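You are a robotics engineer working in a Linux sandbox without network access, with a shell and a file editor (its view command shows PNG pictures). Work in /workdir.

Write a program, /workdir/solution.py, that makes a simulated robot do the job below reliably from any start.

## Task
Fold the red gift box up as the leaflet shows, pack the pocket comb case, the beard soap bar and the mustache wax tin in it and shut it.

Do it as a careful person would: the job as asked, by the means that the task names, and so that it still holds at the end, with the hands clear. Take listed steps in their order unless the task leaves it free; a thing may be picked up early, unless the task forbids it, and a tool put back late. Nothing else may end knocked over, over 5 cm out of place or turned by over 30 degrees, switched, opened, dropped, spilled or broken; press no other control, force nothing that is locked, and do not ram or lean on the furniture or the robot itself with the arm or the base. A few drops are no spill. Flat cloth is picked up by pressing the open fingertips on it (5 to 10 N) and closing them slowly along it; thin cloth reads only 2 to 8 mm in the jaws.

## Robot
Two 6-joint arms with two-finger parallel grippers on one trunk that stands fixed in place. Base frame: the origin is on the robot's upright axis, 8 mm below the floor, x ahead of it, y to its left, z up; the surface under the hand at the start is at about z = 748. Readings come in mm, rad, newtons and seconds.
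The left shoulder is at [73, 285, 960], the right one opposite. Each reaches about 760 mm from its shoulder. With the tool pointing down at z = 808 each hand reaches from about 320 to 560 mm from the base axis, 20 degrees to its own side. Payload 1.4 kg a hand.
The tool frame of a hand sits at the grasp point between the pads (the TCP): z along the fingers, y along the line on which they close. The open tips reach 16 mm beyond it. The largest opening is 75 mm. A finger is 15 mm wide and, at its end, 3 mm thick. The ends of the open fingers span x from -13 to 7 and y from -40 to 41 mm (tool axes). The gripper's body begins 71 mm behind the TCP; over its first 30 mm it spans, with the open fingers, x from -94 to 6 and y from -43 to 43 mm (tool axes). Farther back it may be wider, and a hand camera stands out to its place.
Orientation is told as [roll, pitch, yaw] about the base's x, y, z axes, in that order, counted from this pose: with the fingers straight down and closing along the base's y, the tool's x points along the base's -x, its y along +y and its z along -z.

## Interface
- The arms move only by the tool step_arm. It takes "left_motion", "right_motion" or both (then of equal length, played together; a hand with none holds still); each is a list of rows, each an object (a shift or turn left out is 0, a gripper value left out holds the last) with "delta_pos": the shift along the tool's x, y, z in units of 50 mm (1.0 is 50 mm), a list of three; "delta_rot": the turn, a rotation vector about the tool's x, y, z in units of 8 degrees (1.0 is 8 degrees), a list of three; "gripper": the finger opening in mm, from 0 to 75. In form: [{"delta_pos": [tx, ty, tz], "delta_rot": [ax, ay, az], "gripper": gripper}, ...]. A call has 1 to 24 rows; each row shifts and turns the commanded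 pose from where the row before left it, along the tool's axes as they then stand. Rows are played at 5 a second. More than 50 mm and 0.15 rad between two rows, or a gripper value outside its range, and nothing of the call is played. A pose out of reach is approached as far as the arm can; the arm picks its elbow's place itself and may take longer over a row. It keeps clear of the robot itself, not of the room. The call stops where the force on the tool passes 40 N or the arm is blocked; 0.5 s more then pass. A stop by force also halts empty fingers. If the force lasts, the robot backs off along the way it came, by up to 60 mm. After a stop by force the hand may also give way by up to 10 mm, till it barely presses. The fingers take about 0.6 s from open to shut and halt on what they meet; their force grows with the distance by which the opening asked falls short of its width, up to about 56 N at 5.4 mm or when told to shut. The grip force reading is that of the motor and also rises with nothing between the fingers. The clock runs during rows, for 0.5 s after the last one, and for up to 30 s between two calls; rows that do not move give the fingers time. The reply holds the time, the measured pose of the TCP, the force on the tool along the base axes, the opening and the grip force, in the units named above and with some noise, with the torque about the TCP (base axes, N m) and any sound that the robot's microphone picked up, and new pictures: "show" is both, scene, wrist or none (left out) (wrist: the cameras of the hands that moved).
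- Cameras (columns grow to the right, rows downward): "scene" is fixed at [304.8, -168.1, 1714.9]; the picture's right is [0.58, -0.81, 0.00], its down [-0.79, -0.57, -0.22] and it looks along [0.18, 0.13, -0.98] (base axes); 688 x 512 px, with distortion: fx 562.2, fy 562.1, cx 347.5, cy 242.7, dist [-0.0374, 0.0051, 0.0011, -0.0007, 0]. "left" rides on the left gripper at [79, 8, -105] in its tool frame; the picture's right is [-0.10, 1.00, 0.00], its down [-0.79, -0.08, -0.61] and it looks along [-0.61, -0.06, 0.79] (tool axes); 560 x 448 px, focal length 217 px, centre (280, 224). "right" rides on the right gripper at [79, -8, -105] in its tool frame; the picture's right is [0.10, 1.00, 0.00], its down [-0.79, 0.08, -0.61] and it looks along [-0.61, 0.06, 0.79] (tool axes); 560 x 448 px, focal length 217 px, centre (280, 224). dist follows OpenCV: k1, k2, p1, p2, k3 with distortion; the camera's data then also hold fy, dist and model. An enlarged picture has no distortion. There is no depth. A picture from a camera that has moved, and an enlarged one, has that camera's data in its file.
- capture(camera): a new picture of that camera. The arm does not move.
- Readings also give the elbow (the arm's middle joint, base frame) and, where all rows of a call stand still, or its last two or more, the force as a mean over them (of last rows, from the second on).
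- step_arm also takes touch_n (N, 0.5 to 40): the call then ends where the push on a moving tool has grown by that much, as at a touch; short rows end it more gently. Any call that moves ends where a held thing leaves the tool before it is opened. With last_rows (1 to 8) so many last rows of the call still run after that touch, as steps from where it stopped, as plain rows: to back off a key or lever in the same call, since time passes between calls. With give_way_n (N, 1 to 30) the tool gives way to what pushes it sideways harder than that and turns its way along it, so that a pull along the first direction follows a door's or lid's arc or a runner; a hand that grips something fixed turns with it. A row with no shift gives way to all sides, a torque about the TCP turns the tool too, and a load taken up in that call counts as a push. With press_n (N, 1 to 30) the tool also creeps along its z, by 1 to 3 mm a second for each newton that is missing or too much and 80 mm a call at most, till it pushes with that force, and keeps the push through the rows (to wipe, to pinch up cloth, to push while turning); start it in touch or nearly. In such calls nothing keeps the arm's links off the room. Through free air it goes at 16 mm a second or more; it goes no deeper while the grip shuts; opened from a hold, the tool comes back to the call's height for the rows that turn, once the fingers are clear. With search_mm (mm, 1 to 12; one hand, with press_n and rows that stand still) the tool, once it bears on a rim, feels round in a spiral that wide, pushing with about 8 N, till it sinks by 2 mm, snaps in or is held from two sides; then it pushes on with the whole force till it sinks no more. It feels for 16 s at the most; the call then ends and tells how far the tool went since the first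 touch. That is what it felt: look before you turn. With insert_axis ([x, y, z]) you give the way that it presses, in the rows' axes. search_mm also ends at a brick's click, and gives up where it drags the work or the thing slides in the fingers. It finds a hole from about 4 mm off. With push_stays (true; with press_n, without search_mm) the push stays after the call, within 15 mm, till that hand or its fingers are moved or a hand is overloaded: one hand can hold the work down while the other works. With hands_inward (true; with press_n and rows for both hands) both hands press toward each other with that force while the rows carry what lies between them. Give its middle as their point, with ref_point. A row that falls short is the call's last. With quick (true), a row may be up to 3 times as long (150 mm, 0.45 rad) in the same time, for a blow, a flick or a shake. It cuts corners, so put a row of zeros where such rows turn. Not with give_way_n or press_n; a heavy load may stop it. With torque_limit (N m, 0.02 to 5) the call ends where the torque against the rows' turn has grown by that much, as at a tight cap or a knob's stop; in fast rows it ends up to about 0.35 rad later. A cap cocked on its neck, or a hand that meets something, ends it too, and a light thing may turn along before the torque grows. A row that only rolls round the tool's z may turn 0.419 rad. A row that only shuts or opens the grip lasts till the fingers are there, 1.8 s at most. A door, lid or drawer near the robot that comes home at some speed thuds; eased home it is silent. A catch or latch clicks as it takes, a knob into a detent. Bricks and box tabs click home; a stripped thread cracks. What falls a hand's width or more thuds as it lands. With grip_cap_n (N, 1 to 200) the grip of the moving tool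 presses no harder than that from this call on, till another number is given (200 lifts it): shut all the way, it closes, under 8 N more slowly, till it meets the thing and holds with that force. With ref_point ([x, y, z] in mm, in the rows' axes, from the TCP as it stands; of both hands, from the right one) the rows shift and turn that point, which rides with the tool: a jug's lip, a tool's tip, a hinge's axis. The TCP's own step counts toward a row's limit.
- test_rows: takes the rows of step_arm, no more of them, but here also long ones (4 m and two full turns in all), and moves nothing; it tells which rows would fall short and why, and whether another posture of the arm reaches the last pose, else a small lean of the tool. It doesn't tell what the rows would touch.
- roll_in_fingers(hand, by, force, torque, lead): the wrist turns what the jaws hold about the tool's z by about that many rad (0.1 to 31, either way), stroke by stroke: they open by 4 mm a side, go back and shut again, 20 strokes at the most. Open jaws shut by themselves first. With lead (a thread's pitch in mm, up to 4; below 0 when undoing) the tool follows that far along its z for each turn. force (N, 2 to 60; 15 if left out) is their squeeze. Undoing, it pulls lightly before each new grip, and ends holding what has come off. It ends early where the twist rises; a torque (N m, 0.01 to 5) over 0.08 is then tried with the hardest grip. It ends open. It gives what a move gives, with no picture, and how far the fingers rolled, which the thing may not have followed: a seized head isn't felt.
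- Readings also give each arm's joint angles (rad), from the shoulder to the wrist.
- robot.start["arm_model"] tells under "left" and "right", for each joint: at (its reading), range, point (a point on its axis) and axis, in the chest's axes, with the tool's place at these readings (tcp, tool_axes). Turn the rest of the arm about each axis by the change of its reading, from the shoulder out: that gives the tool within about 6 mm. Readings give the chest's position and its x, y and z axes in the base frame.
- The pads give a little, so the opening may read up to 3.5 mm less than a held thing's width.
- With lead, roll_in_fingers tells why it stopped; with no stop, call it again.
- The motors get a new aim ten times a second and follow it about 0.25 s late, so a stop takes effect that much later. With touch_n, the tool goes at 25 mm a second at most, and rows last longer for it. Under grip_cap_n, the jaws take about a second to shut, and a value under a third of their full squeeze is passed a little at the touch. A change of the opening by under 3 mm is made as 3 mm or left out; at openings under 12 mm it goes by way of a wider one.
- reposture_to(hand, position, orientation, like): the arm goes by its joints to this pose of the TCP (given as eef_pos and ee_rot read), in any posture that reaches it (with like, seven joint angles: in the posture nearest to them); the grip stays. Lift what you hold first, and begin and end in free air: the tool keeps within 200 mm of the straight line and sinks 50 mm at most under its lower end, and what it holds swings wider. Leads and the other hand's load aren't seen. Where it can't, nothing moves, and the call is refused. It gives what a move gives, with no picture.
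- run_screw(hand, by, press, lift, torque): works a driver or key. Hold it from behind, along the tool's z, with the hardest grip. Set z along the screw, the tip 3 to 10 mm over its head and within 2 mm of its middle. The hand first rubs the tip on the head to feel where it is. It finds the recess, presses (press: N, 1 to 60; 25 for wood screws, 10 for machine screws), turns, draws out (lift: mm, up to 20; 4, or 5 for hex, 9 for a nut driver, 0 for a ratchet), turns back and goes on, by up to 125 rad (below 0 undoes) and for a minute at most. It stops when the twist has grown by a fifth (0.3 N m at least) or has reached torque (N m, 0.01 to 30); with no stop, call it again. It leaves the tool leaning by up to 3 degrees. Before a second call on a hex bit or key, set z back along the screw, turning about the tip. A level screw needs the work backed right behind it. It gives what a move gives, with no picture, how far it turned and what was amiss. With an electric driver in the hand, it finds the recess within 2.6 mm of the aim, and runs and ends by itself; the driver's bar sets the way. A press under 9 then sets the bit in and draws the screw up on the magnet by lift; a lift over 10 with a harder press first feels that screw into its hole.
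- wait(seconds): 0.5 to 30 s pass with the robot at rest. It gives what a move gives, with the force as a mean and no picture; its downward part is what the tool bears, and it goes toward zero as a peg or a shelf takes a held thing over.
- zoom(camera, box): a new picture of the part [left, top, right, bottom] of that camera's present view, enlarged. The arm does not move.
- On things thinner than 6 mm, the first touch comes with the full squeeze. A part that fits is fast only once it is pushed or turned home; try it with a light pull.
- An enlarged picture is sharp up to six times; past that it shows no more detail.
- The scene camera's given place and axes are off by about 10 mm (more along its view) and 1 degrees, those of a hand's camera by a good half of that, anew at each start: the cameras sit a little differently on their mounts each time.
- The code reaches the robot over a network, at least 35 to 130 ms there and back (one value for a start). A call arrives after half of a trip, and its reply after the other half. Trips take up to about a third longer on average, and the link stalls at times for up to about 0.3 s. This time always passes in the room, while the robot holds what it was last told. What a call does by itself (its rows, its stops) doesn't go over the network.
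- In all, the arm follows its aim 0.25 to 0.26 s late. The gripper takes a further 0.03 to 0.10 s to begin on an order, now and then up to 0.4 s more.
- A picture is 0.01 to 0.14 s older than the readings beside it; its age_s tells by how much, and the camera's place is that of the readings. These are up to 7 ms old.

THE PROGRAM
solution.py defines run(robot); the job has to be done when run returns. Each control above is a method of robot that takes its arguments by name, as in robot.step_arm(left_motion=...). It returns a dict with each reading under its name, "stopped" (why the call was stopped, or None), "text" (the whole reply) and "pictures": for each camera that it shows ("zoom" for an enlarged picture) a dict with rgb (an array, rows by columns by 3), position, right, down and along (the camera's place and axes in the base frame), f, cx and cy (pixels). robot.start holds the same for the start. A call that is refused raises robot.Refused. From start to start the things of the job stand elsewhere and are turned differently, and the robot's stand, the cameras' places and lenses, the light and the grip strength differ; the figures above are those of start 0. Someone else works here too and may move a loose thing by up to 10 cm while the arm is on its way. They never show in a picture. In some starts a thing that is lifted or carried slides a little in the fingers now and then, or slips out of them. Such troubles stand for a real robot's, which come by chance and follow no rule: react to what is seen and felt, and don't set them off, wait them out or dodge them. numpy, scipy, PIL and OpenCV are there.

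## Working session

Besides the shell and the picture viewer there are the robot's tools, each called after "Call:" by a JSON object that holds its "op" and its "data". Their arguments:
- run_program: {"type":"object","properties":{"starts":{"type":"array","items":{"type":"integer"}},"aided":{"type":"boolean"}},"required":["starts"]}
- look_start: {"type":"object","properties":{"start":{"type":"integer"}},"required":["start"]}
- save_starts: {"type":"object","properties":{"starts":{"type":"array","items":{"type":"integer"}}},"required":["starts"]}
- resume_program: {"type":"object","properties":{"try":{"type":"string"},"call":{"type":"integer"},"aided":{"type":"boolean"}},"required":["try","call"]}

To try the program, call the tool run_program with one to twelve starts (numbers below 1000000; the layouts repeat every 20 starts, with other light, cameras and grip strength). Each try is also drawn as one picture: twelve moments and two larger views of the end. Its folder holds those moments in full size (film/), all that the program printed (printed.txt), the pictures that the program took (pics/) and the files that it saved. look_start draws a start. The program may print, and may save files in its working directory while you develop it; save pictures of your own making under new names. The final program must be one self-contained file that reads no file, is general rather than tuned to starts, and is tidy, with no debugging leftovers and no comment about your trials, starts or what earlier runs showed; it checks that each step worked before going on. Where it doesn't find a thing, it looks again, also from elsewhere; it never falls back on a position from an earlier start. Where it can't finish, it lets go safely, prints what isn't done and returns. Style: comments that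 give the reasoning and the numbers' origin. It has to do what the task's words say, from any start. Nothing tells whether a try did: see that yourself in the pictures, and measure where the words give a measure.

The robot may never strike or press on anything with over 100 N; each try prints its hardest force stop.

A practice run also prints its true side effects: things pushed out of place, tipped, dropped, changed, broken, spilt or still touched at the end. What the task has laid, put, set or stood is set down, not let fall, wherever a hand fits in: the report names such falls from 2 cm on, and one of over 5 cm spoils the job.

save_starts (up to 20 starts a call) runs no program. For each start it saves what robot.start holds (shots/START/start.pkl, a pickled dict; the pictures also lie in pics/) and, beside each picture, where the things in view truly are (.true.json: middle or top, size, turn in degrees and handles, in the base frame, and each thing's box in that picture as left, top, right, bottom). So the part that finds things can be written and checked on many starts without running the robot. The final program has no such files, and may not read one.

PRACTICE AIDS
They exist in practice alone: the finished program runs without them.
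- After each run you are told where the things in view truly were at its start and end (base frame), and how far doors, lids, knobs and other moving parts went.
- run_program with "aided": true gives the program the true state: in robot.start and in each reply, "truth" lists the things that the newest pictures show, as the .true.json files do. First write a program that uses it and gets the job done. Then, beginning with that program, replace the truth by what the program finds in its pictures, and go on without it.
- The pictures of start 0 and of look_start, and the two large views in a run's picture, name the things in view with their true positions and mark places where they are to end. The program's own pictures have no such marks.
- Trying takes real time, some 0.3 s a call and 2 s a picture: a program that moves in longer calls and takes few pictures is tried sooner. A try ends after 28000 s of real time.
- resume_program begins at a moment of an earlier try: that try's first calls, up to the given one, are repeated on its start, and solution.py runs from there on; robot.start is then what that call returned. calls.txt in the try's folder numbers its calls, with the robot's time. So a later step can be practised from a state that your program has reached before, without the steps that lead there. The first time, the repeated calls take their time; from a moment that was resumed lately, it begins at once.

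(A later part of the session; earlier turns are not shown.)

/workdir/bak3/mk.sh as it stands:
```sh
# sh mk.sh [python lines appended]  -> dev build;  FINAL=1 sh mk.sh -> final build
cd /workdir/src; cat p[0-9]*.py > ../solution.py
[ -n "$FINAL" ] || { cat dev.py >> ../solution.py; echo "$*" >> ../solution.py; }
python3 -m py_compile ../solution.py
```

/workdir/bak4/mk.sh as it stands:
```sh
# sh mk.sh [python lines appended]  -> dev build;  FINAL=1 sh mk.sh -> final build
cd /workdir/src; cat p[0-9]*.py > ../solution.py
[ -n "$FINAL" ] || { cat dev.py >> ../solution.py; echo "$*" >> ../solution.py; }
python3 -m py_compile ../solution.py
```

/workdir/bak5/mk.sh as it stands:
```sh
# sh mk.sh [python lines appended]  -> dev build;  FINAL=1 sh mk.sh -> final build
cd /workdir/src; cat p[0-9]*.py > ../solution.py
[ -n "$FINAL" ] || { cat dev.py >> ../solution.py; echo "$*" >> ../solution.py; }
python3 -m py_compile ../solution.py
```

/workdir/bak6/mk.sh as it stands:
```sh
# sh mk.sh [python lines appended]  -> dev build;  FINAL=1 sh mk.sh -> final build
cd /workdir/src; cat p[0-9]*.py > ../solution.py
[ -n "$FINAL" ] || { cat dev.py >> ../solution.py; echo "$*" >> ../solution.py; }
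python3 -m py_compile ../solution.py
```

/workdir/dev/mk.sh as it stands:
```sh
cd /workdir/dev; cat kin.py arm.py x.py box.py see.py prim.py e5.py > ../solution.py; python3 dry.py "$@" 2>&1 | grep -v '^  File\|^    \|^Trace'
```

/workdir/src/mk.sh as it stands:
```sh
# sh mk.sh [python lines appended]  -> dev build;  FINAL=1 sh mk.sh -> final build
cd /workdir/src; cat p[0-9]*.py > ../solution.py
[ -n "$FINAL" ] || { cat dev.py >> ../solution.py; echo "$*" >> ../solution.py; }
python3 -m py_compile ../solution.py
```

```bash
cd /workdir/src; cat p7_pack.py; cat t4.py
```

```text
# ---------------------------------------------------------------------------- carrying

def hand_corners(jaws):
    """The corners of a hand, from its fingertips: fingers, body, camera and wrist."""
    return np.array([(x, side * y, z) for side in (-1, 1) for x, y, z in (
        (7, jaws / 2 + 3, 0), (-90, jaws / 2 + 29, -73), (7, jaws / 2 + 29, -73), (-93, 43, -108),
        (102, 21, -115), (102, 21, -143), (-84, 40, -200))])


class Packer(Folder):
    """Sliding the blank about, and picking up and setting down the three things."""

    def edges(self):
        """Points along the edges of all panels as they are folded now, in the box frame."""
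        return Measurement.place(sheet_poses(self.folds), EDGE_SHEET, EDGE)

    def course(self, goal, most_travel=np.inf, most_turn=180):
        """Poses of the box on its way toward the goal; it gives way to the leaflet."""
        pivot = np.array([0, 49., 0])       # the middle of the smallest circle round the blank
        turn = np.clip(yaw_of(inv(self.box) @ goal), -most_turn, most_turn)
        start = apply(self.box, pivot)
        travel = apply(goal, pivot) - start
        travel = unit(travel) * min(norm(travel), most_travel)
        course, edges = [self.box], self.edges()
        for part in np.linspace(0, 1, 7)[1:]:
            T = level(*(start + part * travel), yaw_of(self.box) + part * turn) @ shift(*-pivot)
            while leaflet_room(self.leaflet, apply(T, edges)) < 6:
                T = shift(-2, 0, 0) @ T
            course.append(T)
        return course

    def drag(self, goal):
        """One stroke of sliding and turning the box toward the goal, with both hands pressing on it."""
        course, plans = self.course(goal, 140, 40), {}
        if self.folding:
            for hand in HANDS:
                self.hold_any_side(hand)
                plans[hand] = [self.own(hand, self.world(hand, self.here(hand), T).pose) for T in course]
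        else:
            spots = np.array([(u, v, 4) for u in range(-190, 191, 10) for v in range(-100, 270, 10)
                              if within(OUTLINE, (u, v)) > 16 and (v < 110 or abs(u) < 50)])
            tracks = np.stack([apply(T, spots) for T in course], 1)
            overhang = [min(within(self.table, point) for point in track[::3]) < 12 for track in tracks]
            middle = apply(course[3], (0, 49, 0))
            for hand, side in zip(HANDS, (1, -1)):
                handy = (np.clip(middle[0], 340, 400), middle[1] + 160 * side, middle[2])
                track = tracks[np.where(overhang, np.inf, (norm(tracks - handy, axis=2) ** 2).sum(1)).argmin()]
                R = self.world(hand, aim((0, 0, 0), facing(340, 20, 350)), level(0, 0, 0, -90)).pose[:3, :3]
                plans[hand] = [self.own(hand, pose(R, point), 0) for point in track]
            self.swing({hand: beside(plans[hand][0], z=45) for hand in HANDS})
            self.go('left', beside(plans['left'][0], z=6), other=[beside(plans['right'][0], z=6)], step=12, exact=True)
        self.go('left', *self.rubbing(plans['left'], 8, .5), other=self.rubbing(plans['right'], 8, .5), step=40)
        self.box = course[-1]
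        self.go('left', beside(self.here('left'), z=25), other=[beside(self.here('right'), z=25)], step=10)

    @staticmethod
    def rubbing(track, force, friction):
        """Press down, follow the track in short rows while leaning against the table's friction, and let up."""
        down = np.array([0., 0, -force])
        aims = [track[0]._replace(force=down)] * 2
        for a, b in zip(track, track[1:]):
            pull = friction * force * unit((b.pose - a.pose)[:3, 3])
            aims += [Aim(between(a.pose, b.pose, part), down + pull, None) for part in (1 / 3, 2 / 3, 1)]
        return aims + [aims[-1]] * 2 + [track[-1]._replace(force=down), track[-1]]

    def comfort(self, hand, T, jaws=70):
        """Degrees left to the nearest joint limit at T and above it; below 0 where the hand cannot go."""
        arm, joints, edges = self.arms[hand], [], self.edges()
        card, faces = apply(self.box, edges[edges[:, 2] > 12]), ConvexHull(hand_corners(jaws)).equations
        for place in T, shift(0, 0, 70) @ T:
            corners = apply(place, hand_corners(jaws))
            x, y, z = corners[hand_corners(jaws)[:, 2] < 0].T       # all but the fingertips
            near_trunk, too_low = (x < 182) & (z < 885), z < T[2, 3] + 5
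            in_card = (apply(inv(place), card) @ faces[:, :3].T + faces[:, 3] < 3).all(1)
            beyond_table = np.abs(y) > 590      # there may be a wall
            if (near_trunk | too_low | beyond_table).any() or in_card.any() or leaflet_room(self.leaflet, corners) < 15:
                return -1
            try:
                joints.append(arm.solve(place))
                arm.solve(shift(15, 0, 0) @ place, joints[-1])      # a stretched arm could not turn the hand
            except Trouble:
                return -1
        if np.abs(joints[0] - joints[1]).max() > .6:        # the wrist would have to flip over on the way
            return -1
        return np.degrees(np.abs(np.array(joints)[..., None] - arm.chain.limits).min())

    def plan_grip(self, name, place):
        """The fingertips' pose in the thing's frame, or None.  The jaws close across its width, and the
        hand leans toward its camera by an angle that will also suit inside the box."""
        thing, options = THINGS[name], []
        for turn in range(0, 360, 30 if thing.round else 180):
            for rank, lean in enumerate(thing.leans):
                grip = pose(facing(turn, lean), (0, 0, 4 + 6 * cos_sin(lean)[1]))
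                margin = self.comfort(thing.hand, place @ grip)
                if margin > 5:
                    options.append((min(margin, 20) - 4 * rank, grip))
        return max(options, key=lambda option: option[0])[1] if options else None

    def shut(self, hand, force):
        """Close the jaws gently, for as long as they still move."""
        arm = self.arms[hand]
        for _ in range(6):
            width = arm.width
            self.play({hand: [arm.goal._replace(jaws=0)] * 4}, grip_cap_n=force)
            if width - arm.width < 1:
                return

    def pick(self, name):
        """Grip a thing.  Gives its pose and the pose of the fingertips in its frame."""
        thing = THINGS[name]
        hand, place = thing.hand, self.places[name]
        for _ in range(4):
            grip = self.plan_grip(name, place)
            if grip is None:
                self.fetch(name, place)
                raise Trouble(f'the {name} had to be drawn within reach')
            over = self.own(hand, place @ grip, min(75, thing.size[1] + 26))
            self.swing({hand: beside(over, z=70)}, grip_cap_n=200)
            self.go(hand, beside(over, z=32), exact=True)
            before, place = place, fit_thing(self.hand_view(hand, place[:3, 3], 130), name, place)
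            if place is None:
                raise Trouble(f'the {name} is no longer where it was')
            if alike(before, place, 12, .2):
                break
            self.go(hand, beside(over, z=70))       # it has been moved meanwhile
        else:
            raise Trouble(f'the {name} does not stay put')
        at = self.own(hand, place @ grip)
        self.go(hand, beside(at, z=22), beside(at, z=8), step=8, exact=True)
        self.go(hand, at, step=2)
        self.shut(hand, 12)
        self.check_grip(name)
        self.carrying = name, at
        return place, grip

    def check_grip(self, name):
        if abs(self.arms[THINGS[name].hand].width - THINGS[name].size[1]) > 5:
            raise Trouble(f'the {name} is not in the jaws')

    def let_go(self, name, target, spare):
        """Lower the held thing the last bit, and open the jaws once it rests."""
        hand = THINGS[name].hand
        self.check_grip(name)
        self.go(hand, *[pressing(target, 2)] * 2, step=2)
        self.carrying = None
        self.go(hand, *[target._replace(jaws=self.arms[hand].width + spare)] * 4, grip_cap_n=200)
        self.go(hand, beside(target, z=28), step=10)

    def put_back(self):
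        """Return the thing that is still held to where it was picked up."""
        (name, at), self.carrying = self.carrying, None
        hand = THINGS[name].hand
        self.check_grip(name)
        here = self.here(hand)
        if apart(here.pose, at.pose)[0] > 10:
            self.go(hand, beside(here, z=max(0, 85 - here.pose[2, 3])), step=10)
            self.swing({hand: beside(at, z=78)})
            self.go(hand, beside(at, z=10), step=10, exact=True)
        self.let_go(name, at, 15)

    def fetch(self, name, place):
        """Slide a thing that cannot be gripped where it lies toward an easier place, under a fingertip."""
        hand, top = THINGS[name].hand, apply(place, (0, 0, THINGS[name].size[2] + 1))
        side = 1 if hand == 'left' else -1
        end = top + 90 * unit((400, side * 380, top[2]) - top)
        leans = [(0, 0)] + [(lean, toward) for lean in (20, 35, 50) for toward in range(0, 360, 45)]
        postures = [facing(camera, *lean) for lean in leans for camera in range(0, 360, 30)]
        R = max(postures, key=lambda R: min(20, *(self.comfort(hand, pose(R, point), 0) for point in (top, end))))
        track = [self.own(hand, pose(R, point), 0) for point in np.linspace(top, end, 5)]
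        self.swing({hand: beside(track[0], z=60)})
        self.go(hand, beside(track[0], z=6), step=12, exact=True)
        self.go(hand, *self.rubbing(track, 4, .4), beside(track[-1], z=50))

    def in_the_way(self, name, place):
        """Whether a thing lies on the blank, or where the blank and the hands will sweep the table."""
        outline = apply(place, thing_outline(name))
        return np.abs(outline[:, 1]).min() < 305 or any(
            within(OUTLINE, point) > -25 for T in self.course(level(335, 0, self.box[2, 3], -90))
            for point in apply(inv(T), outline))

    def put_aside(self, name):
        """Set a thing down on bare table at its hand's side, carrying it no higher than it must go."""
        hand, side = THINGS[name].hand, 1 if THINGS[name].hand == 'left' else -1
        others = np.vstack([apply(self.places[n], thing_outline(n)) for n in THINGS if n != name])
        place, grip = self.pick(name)
        options = [level(x, side * y, self.box[2, 3], yaw_of(place) + turn) for x in range(260, 570, 20)
                   for y in range(340, 530, 20) for turn in range(-90, 91, 30)]
        options.sort(key=lambda T: norm(T[:2, 3] - (420, side * 340)) + np.dot(apart(T, place), (.5, 10)))
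        for goal in options:
            outline = apply(goal, thing_outline(name))
            if (norm(outline[:, None] - others, axis=2).min() > 40
                    and side * goal[1, 3] > min(side * place[1, 3] + 8, 390)
                    and not self.in_the_way(name, shift(0, -12 * side, 0) @ goal)
                    and min(within(self.table, point) for point in outline) > 10
                    and self.comfort(hand, goal @ grip) > 8):
                break
        else:
            raise Trouble(f'there is no room for the {name}')
        target = self.own(hand, goal @ grip)
        self.go(hand, beside(self.here(hand), z=36), beside(target, z=36), step=15)
        self.go(hand, beside(target, z=10), step=10, exact=True)
        self.let_go(name, target, 15)
        self.go(hand, beside(target, z=70))

    def pack(self, name):
        """Set a thing down in the box, tilted toward the robot so that the hand clears the open lid."""
        thing = THINGS[name]
        self.hold_corner(OTHER[thing.hand])     # the box slides more easily than the things in it
        hand, (_, grip) = thing.hand, self.pick(name)
        grip = pose(rz(-yaw_of(grip))) @ grip       # the thing is the same either way round
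        target = Aim(thing.berth @ grip, np.zeros(3), None)
        self.go(hand, beside(self.here(hand), z=60), step=15)
        self.swing({hand: beside(target, 190, -40, 78)})
        # The way in slants, so that the wrist cannot come down on the lid's edge.
        way_in = [beside(target, 0, -30, 78), beside(target, 0, -8, 70), beside(target, z=45)]
        self.go(hand, *way_in[:2], exact=True)
        self.go(hand, way_in[2], beside(target, z=24), step=10, exact=True)
        self.go(hand, beside(target, z=10), step=5)
        self.let_go(name, target, 8)
        if name == 'comb case':
            # The open hand does not fit beside the front wall, so the comb is shoved there from the middle.
            self.go(hand, *[self.dipped(14, 15, 32)] * 4, self.dipped(14, 28, 30), self.dipped(14, 28, 10),
                    step=8, exact=True)
            self.go(hand, self.dipped(14, -7, 10), step=4, exact=True)
            self.go(hand, self.dipped(14, 2, 10), self.dipped(14, 4, 40), step=5)
        self.go(hand, self.here(hand)._replace(jaws=0), *way_in[::-1])

    @staticmethod
    def dipped(u, v, z):
        """Shut fingers inside the box, leaning away from the lid."""
        return aim((u, v, z), rx(np.interp(v, (-28, 0, 28), (4, 12, 21))) @ facing(0, 4), jaws=0)

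    def in_box(self, name):
        """A thing's pose in its hand's half of the box frame."""
        return inv(self.box @ MIRROR[THINGS[name].hand]) @ self.places[name]

    def crowding(self, name, margin=(4, 7)):
        """How far each point round a packed thing has to move to let the lid's flaps down along the sides and
        the front.  They need |u| < 78 and v > -50; a margin helps, for the things shift while the flaps are folded."""
        outline, (side, front) = apply(self.in_box(name), thing_outline(name)), np.subtract((78, 50), margin)
        return np.clip(outline, (-side, -front, -np.inf), (side, np.inf, np.inf)) - outline

    def ease_inward(self, name):
        """No finger fits between a thing and the wall beside it, so it is slid off under a fingertip.
        That bears toward the end that stands out, so that a thing which lies askew can turn."""
        hand, moves = THINGS[name].hand, self.crowding(name)
        worst = norm(moves, axis=1).argmax()
        spots = [(part * thing_outline(name)[worst, 0], 0, THINGS[name].size[2] + 3) for part in (0, .4)]
        top = max(apply(self.in_box(name), spots), key=lambda spot: spot[0])        # but not toward the other hand
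        way, length = unit(moves[worst]), norm(moves[worst]) + 4
        track = [self.dipped(*(top + distance * way)) for distance in np.linspace(5, 5 + length, 3)]
        self.hold_corner(OTHER[hand])
        over = beside(track[0], 0, -8, 70)
        self.enter(hand, beside(over, v=-20))
        self.go(hand, over, beside(track[0], z=6), step=12, exact=True)
        self.go(hand, *self.rubbing(track, 4, .4), over, beside(over, v=-20))


# offline: clear_table and the later picks, on saved calibrations, with shifted frames and shoved things
import sys,json,pickle,collections; A=sys.argv[1:]; sys.argv=sys.argv[:1]
exec(open('dry.py').read().split("if __name__")[0])
FULL={'comb case':'pocket comb case','soap bar':'beard soap bar','wax tin':'mustache wax tin'}
F={}
for f in sorted(glob.glob('/workdir/runs/1[1-9]?_*/calibrate.pkl')): F[int(f.split('start')[1].split('/')[0])]=f
class E(D):
    def play(s,paths,**o):
        for h,p in paths.items():
            a=s.arms[h]
            if p: a.goal=p[-1]; a.q=a.goal.q; a.width=a.goal.jaws if not s.grab else s.grab
    def find(s,n): return s.true[n]
    def inspect(s,e): pass
    def let_go(s,n,t,sp): s.true[n]=s.world(THINGS[n].hand,t).pose@inv(s.g); s.carrying=None
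    def pick(s,n): p,s.g=D.pick(s,n); return p,s.g
    def rubbing(s,track,*a):
        n=s.cur; h=THINGS[n].hand; W=[s.world(h,t).pose for t in track]
        if min(s.comfort(h,W[0],0),s.comfort(h,W[-1],0))<0: raise Failure('nofetch %s %s'%(n,np.int32(W[0][:2,3])))
        s.true[n]=shift(*(W[-1]-W[0])[:3,3])@s.true[n]; return track
    def fetch(s,n,p): s.cur=n; D.fetch(s,n,p)
OUT=[]
def print(*a): OUT.append(' '.join(map(str,a)))
def one(k,seed):
    g=np.random.default_rng(seed*1000+k); s=E(R); d=pickle.load(open(F[k],'rb')); s.grab=0; OUT.clear()
    if d.get('table') is None or np.ndim(d['table'])!=2: return k,'skip'
    S=shift(*g.normal(size=2)*(7,4),0); s.box=S@d['box']; s.table=np.int32(d['table']+S[:2,3]); s.leaflet=None if d['leaflet'] is None else S@d['leaflet']
    for h,a in s.arms.items(): a.offsets=np.radians(g.normal(size=6)*[.7,.4,.3,2.2,1.3,2.6])
    T={t['name']:t for t in (lambda T:T if isinstance(T,list) else T['things'])(json.load(open(glob.glob(f'/workdir/shots/{k%20}/pics/*scene.true.json')[0])))}
    L=lambda t:level(*t['centre'][:2],0,t['yaw'])
    s.true={n:s.box@inv(L(T['red gift box']))@L(T[FULL[n]]) for n in THINGS}
    def shove():
        n=list(THINGS)[g.integers(3)]
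        for _ in range(30):
            P=shift(*np.array(cos_sin(g.uniform(0,360)))*g.uniform(40,100),0)@s.true[n]@pose(rz(g.uniform(-30,30))); o=apply(P,thing_outline(n))
            if min(within(s.table,p) for p in o)>5 and leaflet_room(s.leaflet,o)>10 and all(norm(o[:,None]-apply(s.true[m],thing_outline(m)),axis=2).min()>20 for m in THINGS if m!=n): s.true[n]=P; return
    if seed%3==1: shove()
    try:
        s.clear_table()
        if seed%3==2: shove()
        s.folding=True; s.box=level(391,0,s.box[2,3],-90)
        for nn,h,dd in seq('right')[:20]: s.folds.update({crease(h,c):x for c,x in dd.items()})
        for n in THINGS:
            for i in range(4):
                if s.plan_grip(n,s.true[n]) is not None: break
                s.park(); s.fetch(n,s.true[n])
            else: raise Failure('nogrip %s %s %.0f'%(n,np.int32(s.true[n][:2,3]),yaw_of(s.true[n])))
    except (Trouble,Failure) as e: return k,'%d %s | %s'%(seed%3,e,OUT[-1:])+str({n[:4]:np.int32(p[:2,3]).tolist() for n,p in s.true.items()})
    return k,'ok'
if __name__=='__main__':
    import multiprocessing as mp,builtins
    ks=eval(A[1]) if A[1:] else list(F)
    with mp.Pool(2) as p: r=p.starmap(one,[(k,i) for k in ks for i in range(int(A[0]))],1)
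    builtins.print(len(F),collections.Counter(v if v in('ok','skip') else 'bad' for k,v in r))
    for k,v in r:
        if v not in('ok','skip'): builtins.print(k,v[:230])
```

```bash
cd /workdir/src; head -20 dry.py; nproc; time timeout 560 python3 t4.py 30 "[20,31,51,48,55,100,108]"
```

```text
# offline check of each fold: reach, trunk, arm gap, card hits in transit, room needed ahead
import sys,os; sys.path.insert(0,'/workdir/dev'); import viz,fast,glob,numpy as np
exec(''.join(open(f).read() for f in sorted(glob.glob('/workdir/src/p[0-9]*.py'))))
def where():
    f=sys._getframe(2); o=[]
    while f.f_code.co_name not in('one','<module>'):
        if f.f_code.co_name not in('go','<lambda>'): o.append('%s:%d'%(f.f_code.co_name,f.f_lineno-f.f_code.co_firstlineno))
        f=f.f_back
    return '<'.join(o[:3])
class R: start=viz.ST
class D(Job):
    def parts(s,h):
        a=s.arms[h]; return viz.hand(a.tip(),a.width,h)+viz.links(h,a.q+a.flex(a.q))
    def play(s,paths,**o):
        w=where(); n=max(map(len,paths.values())); ang={k.replace('_',' '):v for k,v in s.folds.items()}; transit=any(t in w for t in('enter','swing','withdraw','hold_'))
        def rec(k,v,*i):
            if v<s.m.get(k,(999,))[0]: s.m[k]=(round(v),w,*i)
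        for k in range(n):
            for h,p in paths.items():
                a=s.arms[h]
2
43 Counter({'ok': 210})
real	3m2.944s
user	5m58.804s
sys	0m0.534s
```

```bash
cd /workdir/src; cat p8_job.py; cat dev.py; cat res.sh
```

```text
# ---------------------------------------------------------------------------- the job

class Job(Packer):
    """The order of the steps, each with its check.  A finished fold has to be within 5 degrees of square;
    a flap that is only lifted has to stand high enough for the next step's finger to get at it."""

    STATION = 391       # x of the box: nearer, the hand cameras meet the trunk; farther, the wrists meet their limits
    # The farthest that hands and wrists get behind the box in the folds above; the leading hand's side has u > 0.
    # The points lie close together along three lines, so that the leaflet's edge cannot come between them.
    BEHIND = np.linspace([(146, 200, 25), (225, 231, 54), (-200, 158, 36)],
                         [(225, 231, 54), (353, 233, 50), (-325, 158, 48)], 9).reshape(-1, 3)

    def __init__(self, robot):
        super().__init__(robot)
        self.places = {}            # where each thing was last seen
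        self.lead = 'right'         # the hand that works behind the box

    def back_off(self):
        """After a stop: set down what is held, loosen the jaws and draw the hands back along their fingers."""
        if self.carrying:
            with suppress(Trouble):
                self.put_back()
        for hand in HANDS:
            here = self.here(hand)
            u, _, z = here.pose[:3, 3]
            if hand in self.way_out or z > 215 or (u > 220 and z > 100):
                continue
            loose = here._replace(jaws=min(75, self.arms[hand].width + 10))
            for way in -50 * here.pose[:3, 2] + (0, 0, 15), (10, 0, 40), (40, 0, 10):
                with suppress(Trouble):
                    self.go(hand, *[loose] * 3, beside(loose, *way), step=10, grip_cap_n=200)
                    break

    def get_clear(self):
        for _ in range(3):
            with suppress(Trouble):
                return self.withdraw()
            self.back_off()
        raise Failure('the hands cannot get clear of the box')

    def try_once(self, what, action, hand=None, **expected):
        """Do the action, draw back and look.  expected: the folds that it should leave."""
        try:
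            action()
        except Trouble as trouble:
            print(f'{what}: {trouble}')
            self.back_off()
        self.get_clear()
        self.inspect({crease(hand, name): angle for name, angle in expected.items()})

    def until(self, what, done, action, hand=None, tries=3, **expected):
        """Try the action until the check passes."""
        while not done():
            if not tries:
                raise Failure(f'could not {what}')
            self.try_once(what, action, hand, **expected)
            tries -= 1

    def bend(self, hand, action, least, tries=3, settle=False, **expected):
        """Repeat a fold until the first of the named panels keeps at least that angle."""
        def attempt():
            if settle:
                self.settle_box()
            action(hand)

        name = next(iter(expected))
        self.until(f'fold the {crease(hand, name)}', lambda: self.angle(hand, name) >= least, attempt,
                   hand, tries, **expected)

    def lock(self, hand, *names):
        """These creases stay square from now on, and are no longer measured."""
        self.locked |= {crease(hand, name) for name in names}
        self.folds.update(dict.fromkeys(self.locked, 90.))

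    def slide(self, x=STATION, slack=8):
        """Bring the box square before the robot, its middle at that x."""
        goal = level(x, 0, self.box[2, 3], -90)
        self.until('slide the box into place',
                   lambda: alike(self.box, goal, 15, .06) and abs(self.box[0, 3] - x) < slack,
                   lambda: self.drag(goal), tries=14)

    def farthest(self, wanted, points, hand='right'):
        """The x for the box, up to the wanted one, at which those points on that hand's side clear the leaflet."""
        while leaflet_room(self.leaflet, apply(level(wanted, 0, self.box[2, 3], -90) @ MIRROR[hand], points)) < 12:
            wanted -= 2
        return wanted

    def settle_box(self):
        """Put the box where the hands can work behind it, if the folding has shoved it away."""
        self.slide(self.farthest(385, np.vstack([self.edges(), self.BEHIND]), self.lead), slack=13)

    def clear_table(self):
        self.places = {name: self.find(name) for name in THINGS}
        for name in sorted(THINGS, key=lambda n: -abs(self.places[n][1, 3])):
            if self.in_the_way(name, self.places[name]):
                self.until(f'move the {name} aside', lambda: not self.in_the_way(name, self.locate(name)),
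                           lambda: self.put_aside(name), tries=6)
        self.withdraw()

    def locate(self, name):
        self.places[name] = self.find(name)
        return self.places[name]

    def lift_back_wall(self):
        self.lead = max('right', 'left', key=lambda hand: self.farthest(385, self.BEHIND, hand))
        self.slide(self.farthest(335, RIM))
        self.folding = True
        self.lift_wall('back')

    def lift_wall(self, wall):
        def attempt(hand):
            self.bend(hand, lambda h: self.pop_ear(h, wall), 22, tries=10, **{wall + '_ear': 33})
            self.raise_wall(hand, wall)

        self.bend(self.lead, attempt, 28, **{wall: 40, wall + '_ear': 36})
        self.until(f'flatten the {wall} ear', lambda: self.angle(self.lead, wall + '_ear') < 19,
                   lambda: self.flatten_ear(self.lead, wall), self.lead, **{wall + '_ear': 12})

    def lift_front_wall(self):
        # The front ear lies nearest to the trunk, so the box goes a little farther out for it.
        self.slide(self.farthest(self.STATION + 12, self.edges()), slack=7)
        self.lift_wall('front')

    def stand_long_walls(self):
        self.bend(self.lead, self.stand_back, 85, settle=True, back=92, back_ear=-4)
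        self.bend(self.lead, self.stand_front, 85, settle=True, front=91, front_ear=-5)

    def fold_ears(self):
        for hand in self.lead, OTHER[self.lead]:
            self.bend(hand, self.fold_back_ear, 85, settle=True, back_ear=93)
            self.bend(hand, self.fold_front_ear, 85, settle=True, front_ear=93)
        # Folding its ears may leave a wall leaning out.  They would then stand too high for the sides to close over.
        self.bend(self.lead, lambda hand: self.stand_back(hand, 94, 3), 85, settle=True, back=89)
        self.bend(self.lead, lambda hand: self.stand_front(hand, 94, 3), 85, settle=True, front=89)

    def fold_side(self, hand):
        clicks = self.clicks        # each side has two tabs
        self.slide()
        self.until(f'lift the {hand} side', lambda: self.side_lift(hand) > 22, lambda: self.pop_side(hand),
                   hand, 8, top=8, inner=24)
        self.bend(hand, self.raise_side, 35, tries=5, outer=46, top=8, inner=33)
        self.until(f'latch the {hand} side', lambda: self.clicks >= clicks + 2, lambda: self.latch_side(hand),
                   hand, 4, outer=90, top=90, inner=90)
        self.lock(hand, 'outer', 'top', 'inner', 'front_ear', 'back_ear')

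    def fold_left_side(self):
        self.fold_side('left')

    def fold_right_side(self):
        self.fold_side('right')
        self.lock(None, 'front', 'back')

    def is_packed(self, name):
        self.locate(name)
        u, v, _ = np.abs(apply(self.in_box(name), thing_outline(name))).max(0)
        return u < 88 and v < 60

    def pack_things(self):
        self.slide()
        for name in THINGS:
            self.until(f'pack the {name}', lambda: self.is_packed(name), lambda: self.pack(name), tries=6)

    def make_room_for_flaps(self):
        """Setting one thing down may have shoved another.  The margin is tried for; the room itself is a must."""
        def has_room(name, **options):
            self.locate(name)
            return not self.crowding(name, **options).any()

        for name in 2 * list(reversed(THINGS)):     # the comb case last, for it may wedge the other two
            if not has_room(name):
                self.try_once(f'ease the {name} inward', lambda: self.ease_inward(name))
        for name in THINGS:
            self.until(f'ease the {name} inward', lambda: has_room(name, margin=0), lambda: self.ease_inward(name))

    def fold_flaps(self):
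        self.slide()
        for hand in HANDS:
            self.bend(hand, self.fold_wing, 85, wing=92)
        self.bend('right', self.fold_tuck, 60, tuck=73)
        if self.folds['tuck'] < 71:     # a full press leaves 75 degrees; a flatter flap is harder to lead in
            self.try_once('press the tuck flap on', lambda: self.fold_tuck('right'), tuck=75)

    def shut_lid(self):
        def lower():
            self.bend('right', self.lower_lid, 45, lid=50, tuck=73)

        def lead_in(hand):
            lower()         # a miss may have drawn the lid up again
            self.tuck_in(hand)

        def attempt():      # with its flap outside the box, the lid springs back to about 55 degrees
            self.bend('right', lead_in, 64, tries=5, lid=78, tuck=95)
            self.press_lid('right')

        self.slide()
        lower()
        for hand in HANDS:
            self.lock(hand, 'wing')
        self.until('press the lid home', lambda: self.lid_home and self.folds['lid'] > 85, attempt, lid=90)

    STEPS = ('calibrate', 'clear_table', 'lift_back_wall', 'lift_front_wall', 'stand_long_walls', 'fold_ears',
             'fold_left_side', 'fold_right_side', 'pack_things', 'make_room_for_flaps', 'fold_flaps', 'shut_lid')


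def run(robot):
    job = Job(robot)
    for number, step in enumerate(job.STEPS):
        try:
            getattr(job, step)()
        except (Trouble, Failure, ValueError, cv2.error) as reason:     # the last two: a picture too poor to fit
            print(f'Stopped: {reason}.  Not done:', ', '.join(job.STEPS[number:]).replace('_', ' '))
            with suppress(Failure):
                job.back_off()
                job.get_clear()
            return
    print('The box is folded, packed and shut.')

# ======================= development layer (never part of the final file) =======================
import pickle,builtins,sys,time,traceback
np.set_printoptions(suppress=True,precision=1,linewidth=200)
def print(*a):
    for f in ('o.txt','trace.txt'): builtins.print(*a,file=open(f,'a'))
def trace(*a): builtins.print(*a,file=open('trace.txt','a'))
GEO=pickle.load(open('/workdir/dev/truthgeo.pkl','rb'))[0]
FULL={'comb case':'pocket comb case','soap bar':'beard soap bar','wax tin':'mustache wax tin'}
def short(k): return ''.join({'left':'L','right':'R','front':'f','back':'b','lid':'l','tuck':'tk','front_ear':'fe','back_ear':'be','outer':'o','top':'t','inner':'i','wing':'w'}[w] for w in k.split())
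def tkey(n): return n.replace('lid wing','wing').replace('wall top','top').replace(' wall','').replace(' ear','_ear').replace(' flap','')
def tfolds(s):
    T={tkey(n[13:]):t for n,t in s.truth.items() if 'now' in t}; A={n:t['now'] for n,t in T.items()}
    def tilt(n):
        a=s.box[:3,:3].T@T[n]['axis']*(1 if 'left' in n else -1); return np.degrees(np.arctan2(a[2],a[1]))
    for n in T:
        if 'back_ear' in n: A.setdefault('back',tilt(n))
        if 'front_ear' in n: A.setdefault('front',-tilt(n))
    for n in T:
        if 'wing' in n: A.setdefault('lid',(tilt(n)+90)%360-90-A.get('back',91 if s.folds['back']>60 else s.folds['back']))
    return A
def tbox(s):
    X=[];Y=[];yaw=None
    for n,t in s.truth.items():
        if n=='red gift box': X.append([0,0]);Y.append(t['centre'][:2]); yaw=t['yaw']; s.__dict__.setdefault('tz',t['foot_top_z'][0])
        if n[13:] in ('front wall','back wall','left outer wall','right outer wall'): X.append(GEO[n[13:]+':pivot']);Y.append(t['pivot'][:2])
    if yaw is None: return None
    X=np.array(X);Y=np.array(Y);a=X-X.mean(0);b=Y-Y.mean(0); c,n=cos_sin(yaw)
    R=rz(np.degrees(np.arctan2((a[:,0]*b[:,1]-a[:,1]*b[:,0]).sum()+3000*n,(a*b).sum()+3000*c)))
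    return s.G@pose(R,np.r_[Y.mean(0)-R[:2,:2]@X.mean(0),s.tz])
def titem(s,n):
    t=s.truth.get(FULL[n]); return None if t is None else s.G@level(*t['centre'][:2],t['foot_top_z'][0],t['yaw'])
def rel(A,B): D=inv(A)@B; return np.r_[D[:2,3],yaw_of(D)]
class Dev(Job):
    G=np.eye(4); calls=0; truth={}; shown={}; nview=0; tag=''; CHEAT=()
    def call(s,control,**a):
        r=Job.call(s,control,**a); s.calls+=1; s.reply={k:v for k,v in r.items() if k!='pictures'}
        new={t['name']:t for t in r.get('truth',[])}; s.truth={**s.truth,**new} if control=='zoom' else new
        for l in r['text'].split('\n'):
            if l.startswith(('stopped','heard')) or 'out of reach' in l: (trace if 'held thing' in l and not s.carrying else print)('  !!',s.calls,where(),l[:170].replace('; the commanded pose is now the measured one',''))
        return r
    def state(s,hands):
        B=tbox(s); A=tfolds(s); ch={k:v for k,v in A.items() if abs(v-s.shown.get(k,0))>(.4 if v<6 else 1.5)}; s.shown={**s.shown,**ch}
        trace(s.calls,where(),*['%s%s g%.0f F%s'%(h[0].upper(),s.own(h,s.arms[h].tip()).pose[:3,3],s.arms[h].width,np.int32(np.round((inv(s.box@MIRROR[h]))[:3,:3]@s.reply.get(h+'_wrist_force',(0,0,0))))) for h in hands],
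            '' if B is None or np.abs(rel(s.box,B)).max()<1.5 else 'box%s'%rel(s.box,B),*["%s=%.*f"%(short(k),int(abs(v)<6),v) for k,v in sorted(ch.items())],
            *['%s%s t%s'%(n[:4],np.int32(np.round(apply(inv(s.arms[THINGS[n].hand].tip())@s.G,s.truth[FULL[n]]['centre']))),s.truth[FULL[n]].get('tilt')) for n in THINGS if s.carrying and FULL[n] in s.truth and norm(titem(s,n)[:3,3]-s.arms[THINGS[n].hand].tip()[:3,3])<40])
    SLOW=()
    def go(s,hand,*a,**k):
        if where() in s.SLOW:
            for x in a: Job.go(s,hand,x,**k); s.hand_view(OTHER[hand],s.arms[hand].tip()[:3,3],90); s.hand_view(hand,s.arms[hand].tip()[:3,3],70); s.state([hand])
            raise Failure('slow')
        Job.go(s,hand,*a,**k); s.state([hand]+[OTHER[hand]]*bool(k.get('other')))
    def wait(s,t): Job.wait(s,t); s.state([])
    def log(s,cam,v):
        pic=s.lastpic; pickle.dump(dict(call=s.calls,cam=cam,by=where(),pic={**pic,'rgb':cv2.imencode('.jpg',pic['rgb'],[1,96,cv2.IMWRITE_JPEG_SAMPLING_FACTOR,cv2.IMWRITE_JPEG_SAMPLING_FACTOR_444])[1]},T=v.T,box=s.box,G=s.G,truth=s.truth,tips={h:a.tip() for h,a in s.arms.items()},widths={h:a.width for h,a in s.arms.items()}),open('views.pkl','ab')); return v
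    def scene_view(s,*a): return s.log('scene',Job.scene_view(s,*a))
    def hand_view(s,h,*a): return s.log(h,Job.hand_view(s,h,*a))
    def calibrate(s):
        Job.calibrate(s); B=tbox(s)
        if B is not None: s.G=s.box@inv(B)
        print('cal',s.calls,'box',s.box[:3,3],'%.0f'%yaw_of(s.box),'gauge',None if B is None else (s.box-B)[:3,3],'leaflet',None if s.leaflet is None else rel(np.eye(4),s.leaflet))
    def inspect(s,creases):
        B0,F0=s.box,dict(s.folds); o=''; s.truth={}
        try: Job.inspect(s,creases)
        finally:
            B=tbox(s); A=tfolds(s)
            if B is not None: o='err%s'%rel(B,s.box) if np.abs(rel(B,s.box)).max()>2 else ''
            pickle.dump(dict(call=s.calls,creases=creases,box0=B0,folds0=F0,box=s.box,folds=dict(s.folds),tbox=B,tfolds=A,tag=s.tag,locked=set(s.locked)),open('insp.pkl','ab'))
            print(s.calls,s.tag,*['mv%s'%np.int32(rel(B0,s.box))]*int(np.abs(rel(B0,s.box)).max()>3),*[o]*bool(o),*['sh%.2f'%s.share]*int(s.share<.72),*['%s=%.0f%s'%(short(k),v,'(%.0f)'%A[k] if abs(A.get(k,v)-v)>4 else '') for k,v in sorted(s.folds.items()) if k in creases or (abs(v-F0[k])>6 or abs(A.get(k,v)-v)>8) and k[-3:] not in('top','ner')])
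    def find(s,n):
        T=Job.find(s,n); A=titem(s,n); trace('find',n,rel(np.eye(4),T))
        if A is not None and norm((T-A)[:2,3])>5: print('  find err',n,(T-A)[:2,3])
        if s.folds['back']>60 and abs(rel(s.box,T)[0])<100: print('  in',n[:4],np.int32(rel(s.box,T)))
        return T
    def save(s,name):
        d={k:v for k,v in s.__dict__.items() if k not in('robot','views','lastpic')}; d['arms']={h:{**a.__dict__,'before_rows':0,'goal':tuple(a.goal),'chain':a.chain.__dict__} for h,a in s.arms.items()}; d['way_out']={}
        pickle.dump(d,open(name+'.pkl','wb')); print('--',name,s.calls)
def where():
    f=sys._getframe(1)
    while f and (f.f_code.co_name in ('call','play','go','wait','state','swing','settle','log','scene_view','hand_view','search','<listcomp>','<lambda>','enter','leave')): f=f.f_back
    return '%s:%d'%(f.f_code.co_name,f.f_lineno-f.f_code.co_firstlineno) if f else '?'
_mf=Measurement.fit
def _m(s,*a): r=_mf(s,*a); Dev.share=r[2]; return r
Measurement.fit=_m
_vi=View.__init__
def _v(s,p,T): Dev.lastpic=p; _vi(s,p,T)
View.__init__=_v
def _tagged(n):
    f=getattr(Job,n)
    def g(s,*a,**k): s.tag=n+''.join(' '+x[0] for x in a if isinstance(x,str)); return f(s,*a,**k)
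    setattr(Dev,n,g)
for _n in 'drag ease_inward put_aside pack pop_ear raise_wall flatten_ear stand_back stand_front fold_back_ear fold_front_ear pop_side raise_side latch_side fold_wing fold_tuck lower_lid tuck_in press_lid'.split(): _tagged(_n)
def load(robot,f):
    s=Dev.__new__(Dev); s.__dict__=pickle.load(open(f,'rb')); s.robot=robot; s.__dict__.pop('share',0)
    for h,d in list(s.arms.items()):
        a=Arm.__new__(Arm); a.__dict__=d; c=Chain.__new__(Chain); c.__dict__=d['chain']; a.chain=c; a.goal=Waypoint(*a.goal); a.before_rows=deque(maxlen=24); s.arms[h]=a
    return s
RESUME=UNTIL=None
def run(robot):
    steps=Job.STEPS; t0=time.time()
    if RESUME: s=min((load(robot,f) for f in __import__('glob').glob('/workdir/runs/%s*/%s.pkl'%RESUME)),key=lambda s:np.mean([norm(np.subtract(t['centre'],s.truth[t['name']]['centre'])) for t in robot.start['truth'] if 'centre' in t and t['name'] in s.truth])); steps=steps[steps.index(RESUME[1])+1:]
    else: s=Dev(robot)
    try:
        for step in steps:
            getattr(s,step)(); s.save(step)
            if step==UNTIL: break
        else: print('DONE')
    except (Trouble,Failure) as e: print('FAILED',s.calls,repr(e),[f'{f.name}:{f.lineno}' for f in traceback.extract_tb(e.__traceback__)][1:])
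    except Exception: print('CRASH',traceback.format_exc())
    with suppress(Failure): s.back_off(); s.get_clear()
    print('real %.0f s'%(time.time()-t0))
# sh res.sh 118 : outcome of each try, troubles, and repeated actions
for d in /workdir/runs/$1_*; do echo "== ${d##*start} $(grep -E '^(DONE|FAILED|CRASH)' $d/o.txt | cut -c1-120) $(grep -E '^-- ' $d/o.txt | tail -1) | $(grep -E '^[0-9]+ [a-z]' $d/o.txt | awk '{print $2 (length($3)==1?$3:"")}' | uniq -c | awk '$1>1 && ($2!="drag" || $1>3){printf "%sx%s ",$2,$1}')"
grep -vE '^([0-9]+ |--|cal|real|DONE|FAILED|  in |  find err)|heard: click, click' $d/o.txt | cut -c1-130 | uniq | head -6
grep -q DONE $d/o.txt || grep -E '^[0-9]+ ' $d/o.txt | tail -${2:-4} | cut -c1-130; done
```

```bash
cd /workdir/src; sh mk.sh "UNTIL='clear_table'"
```

```text
(no output)
```

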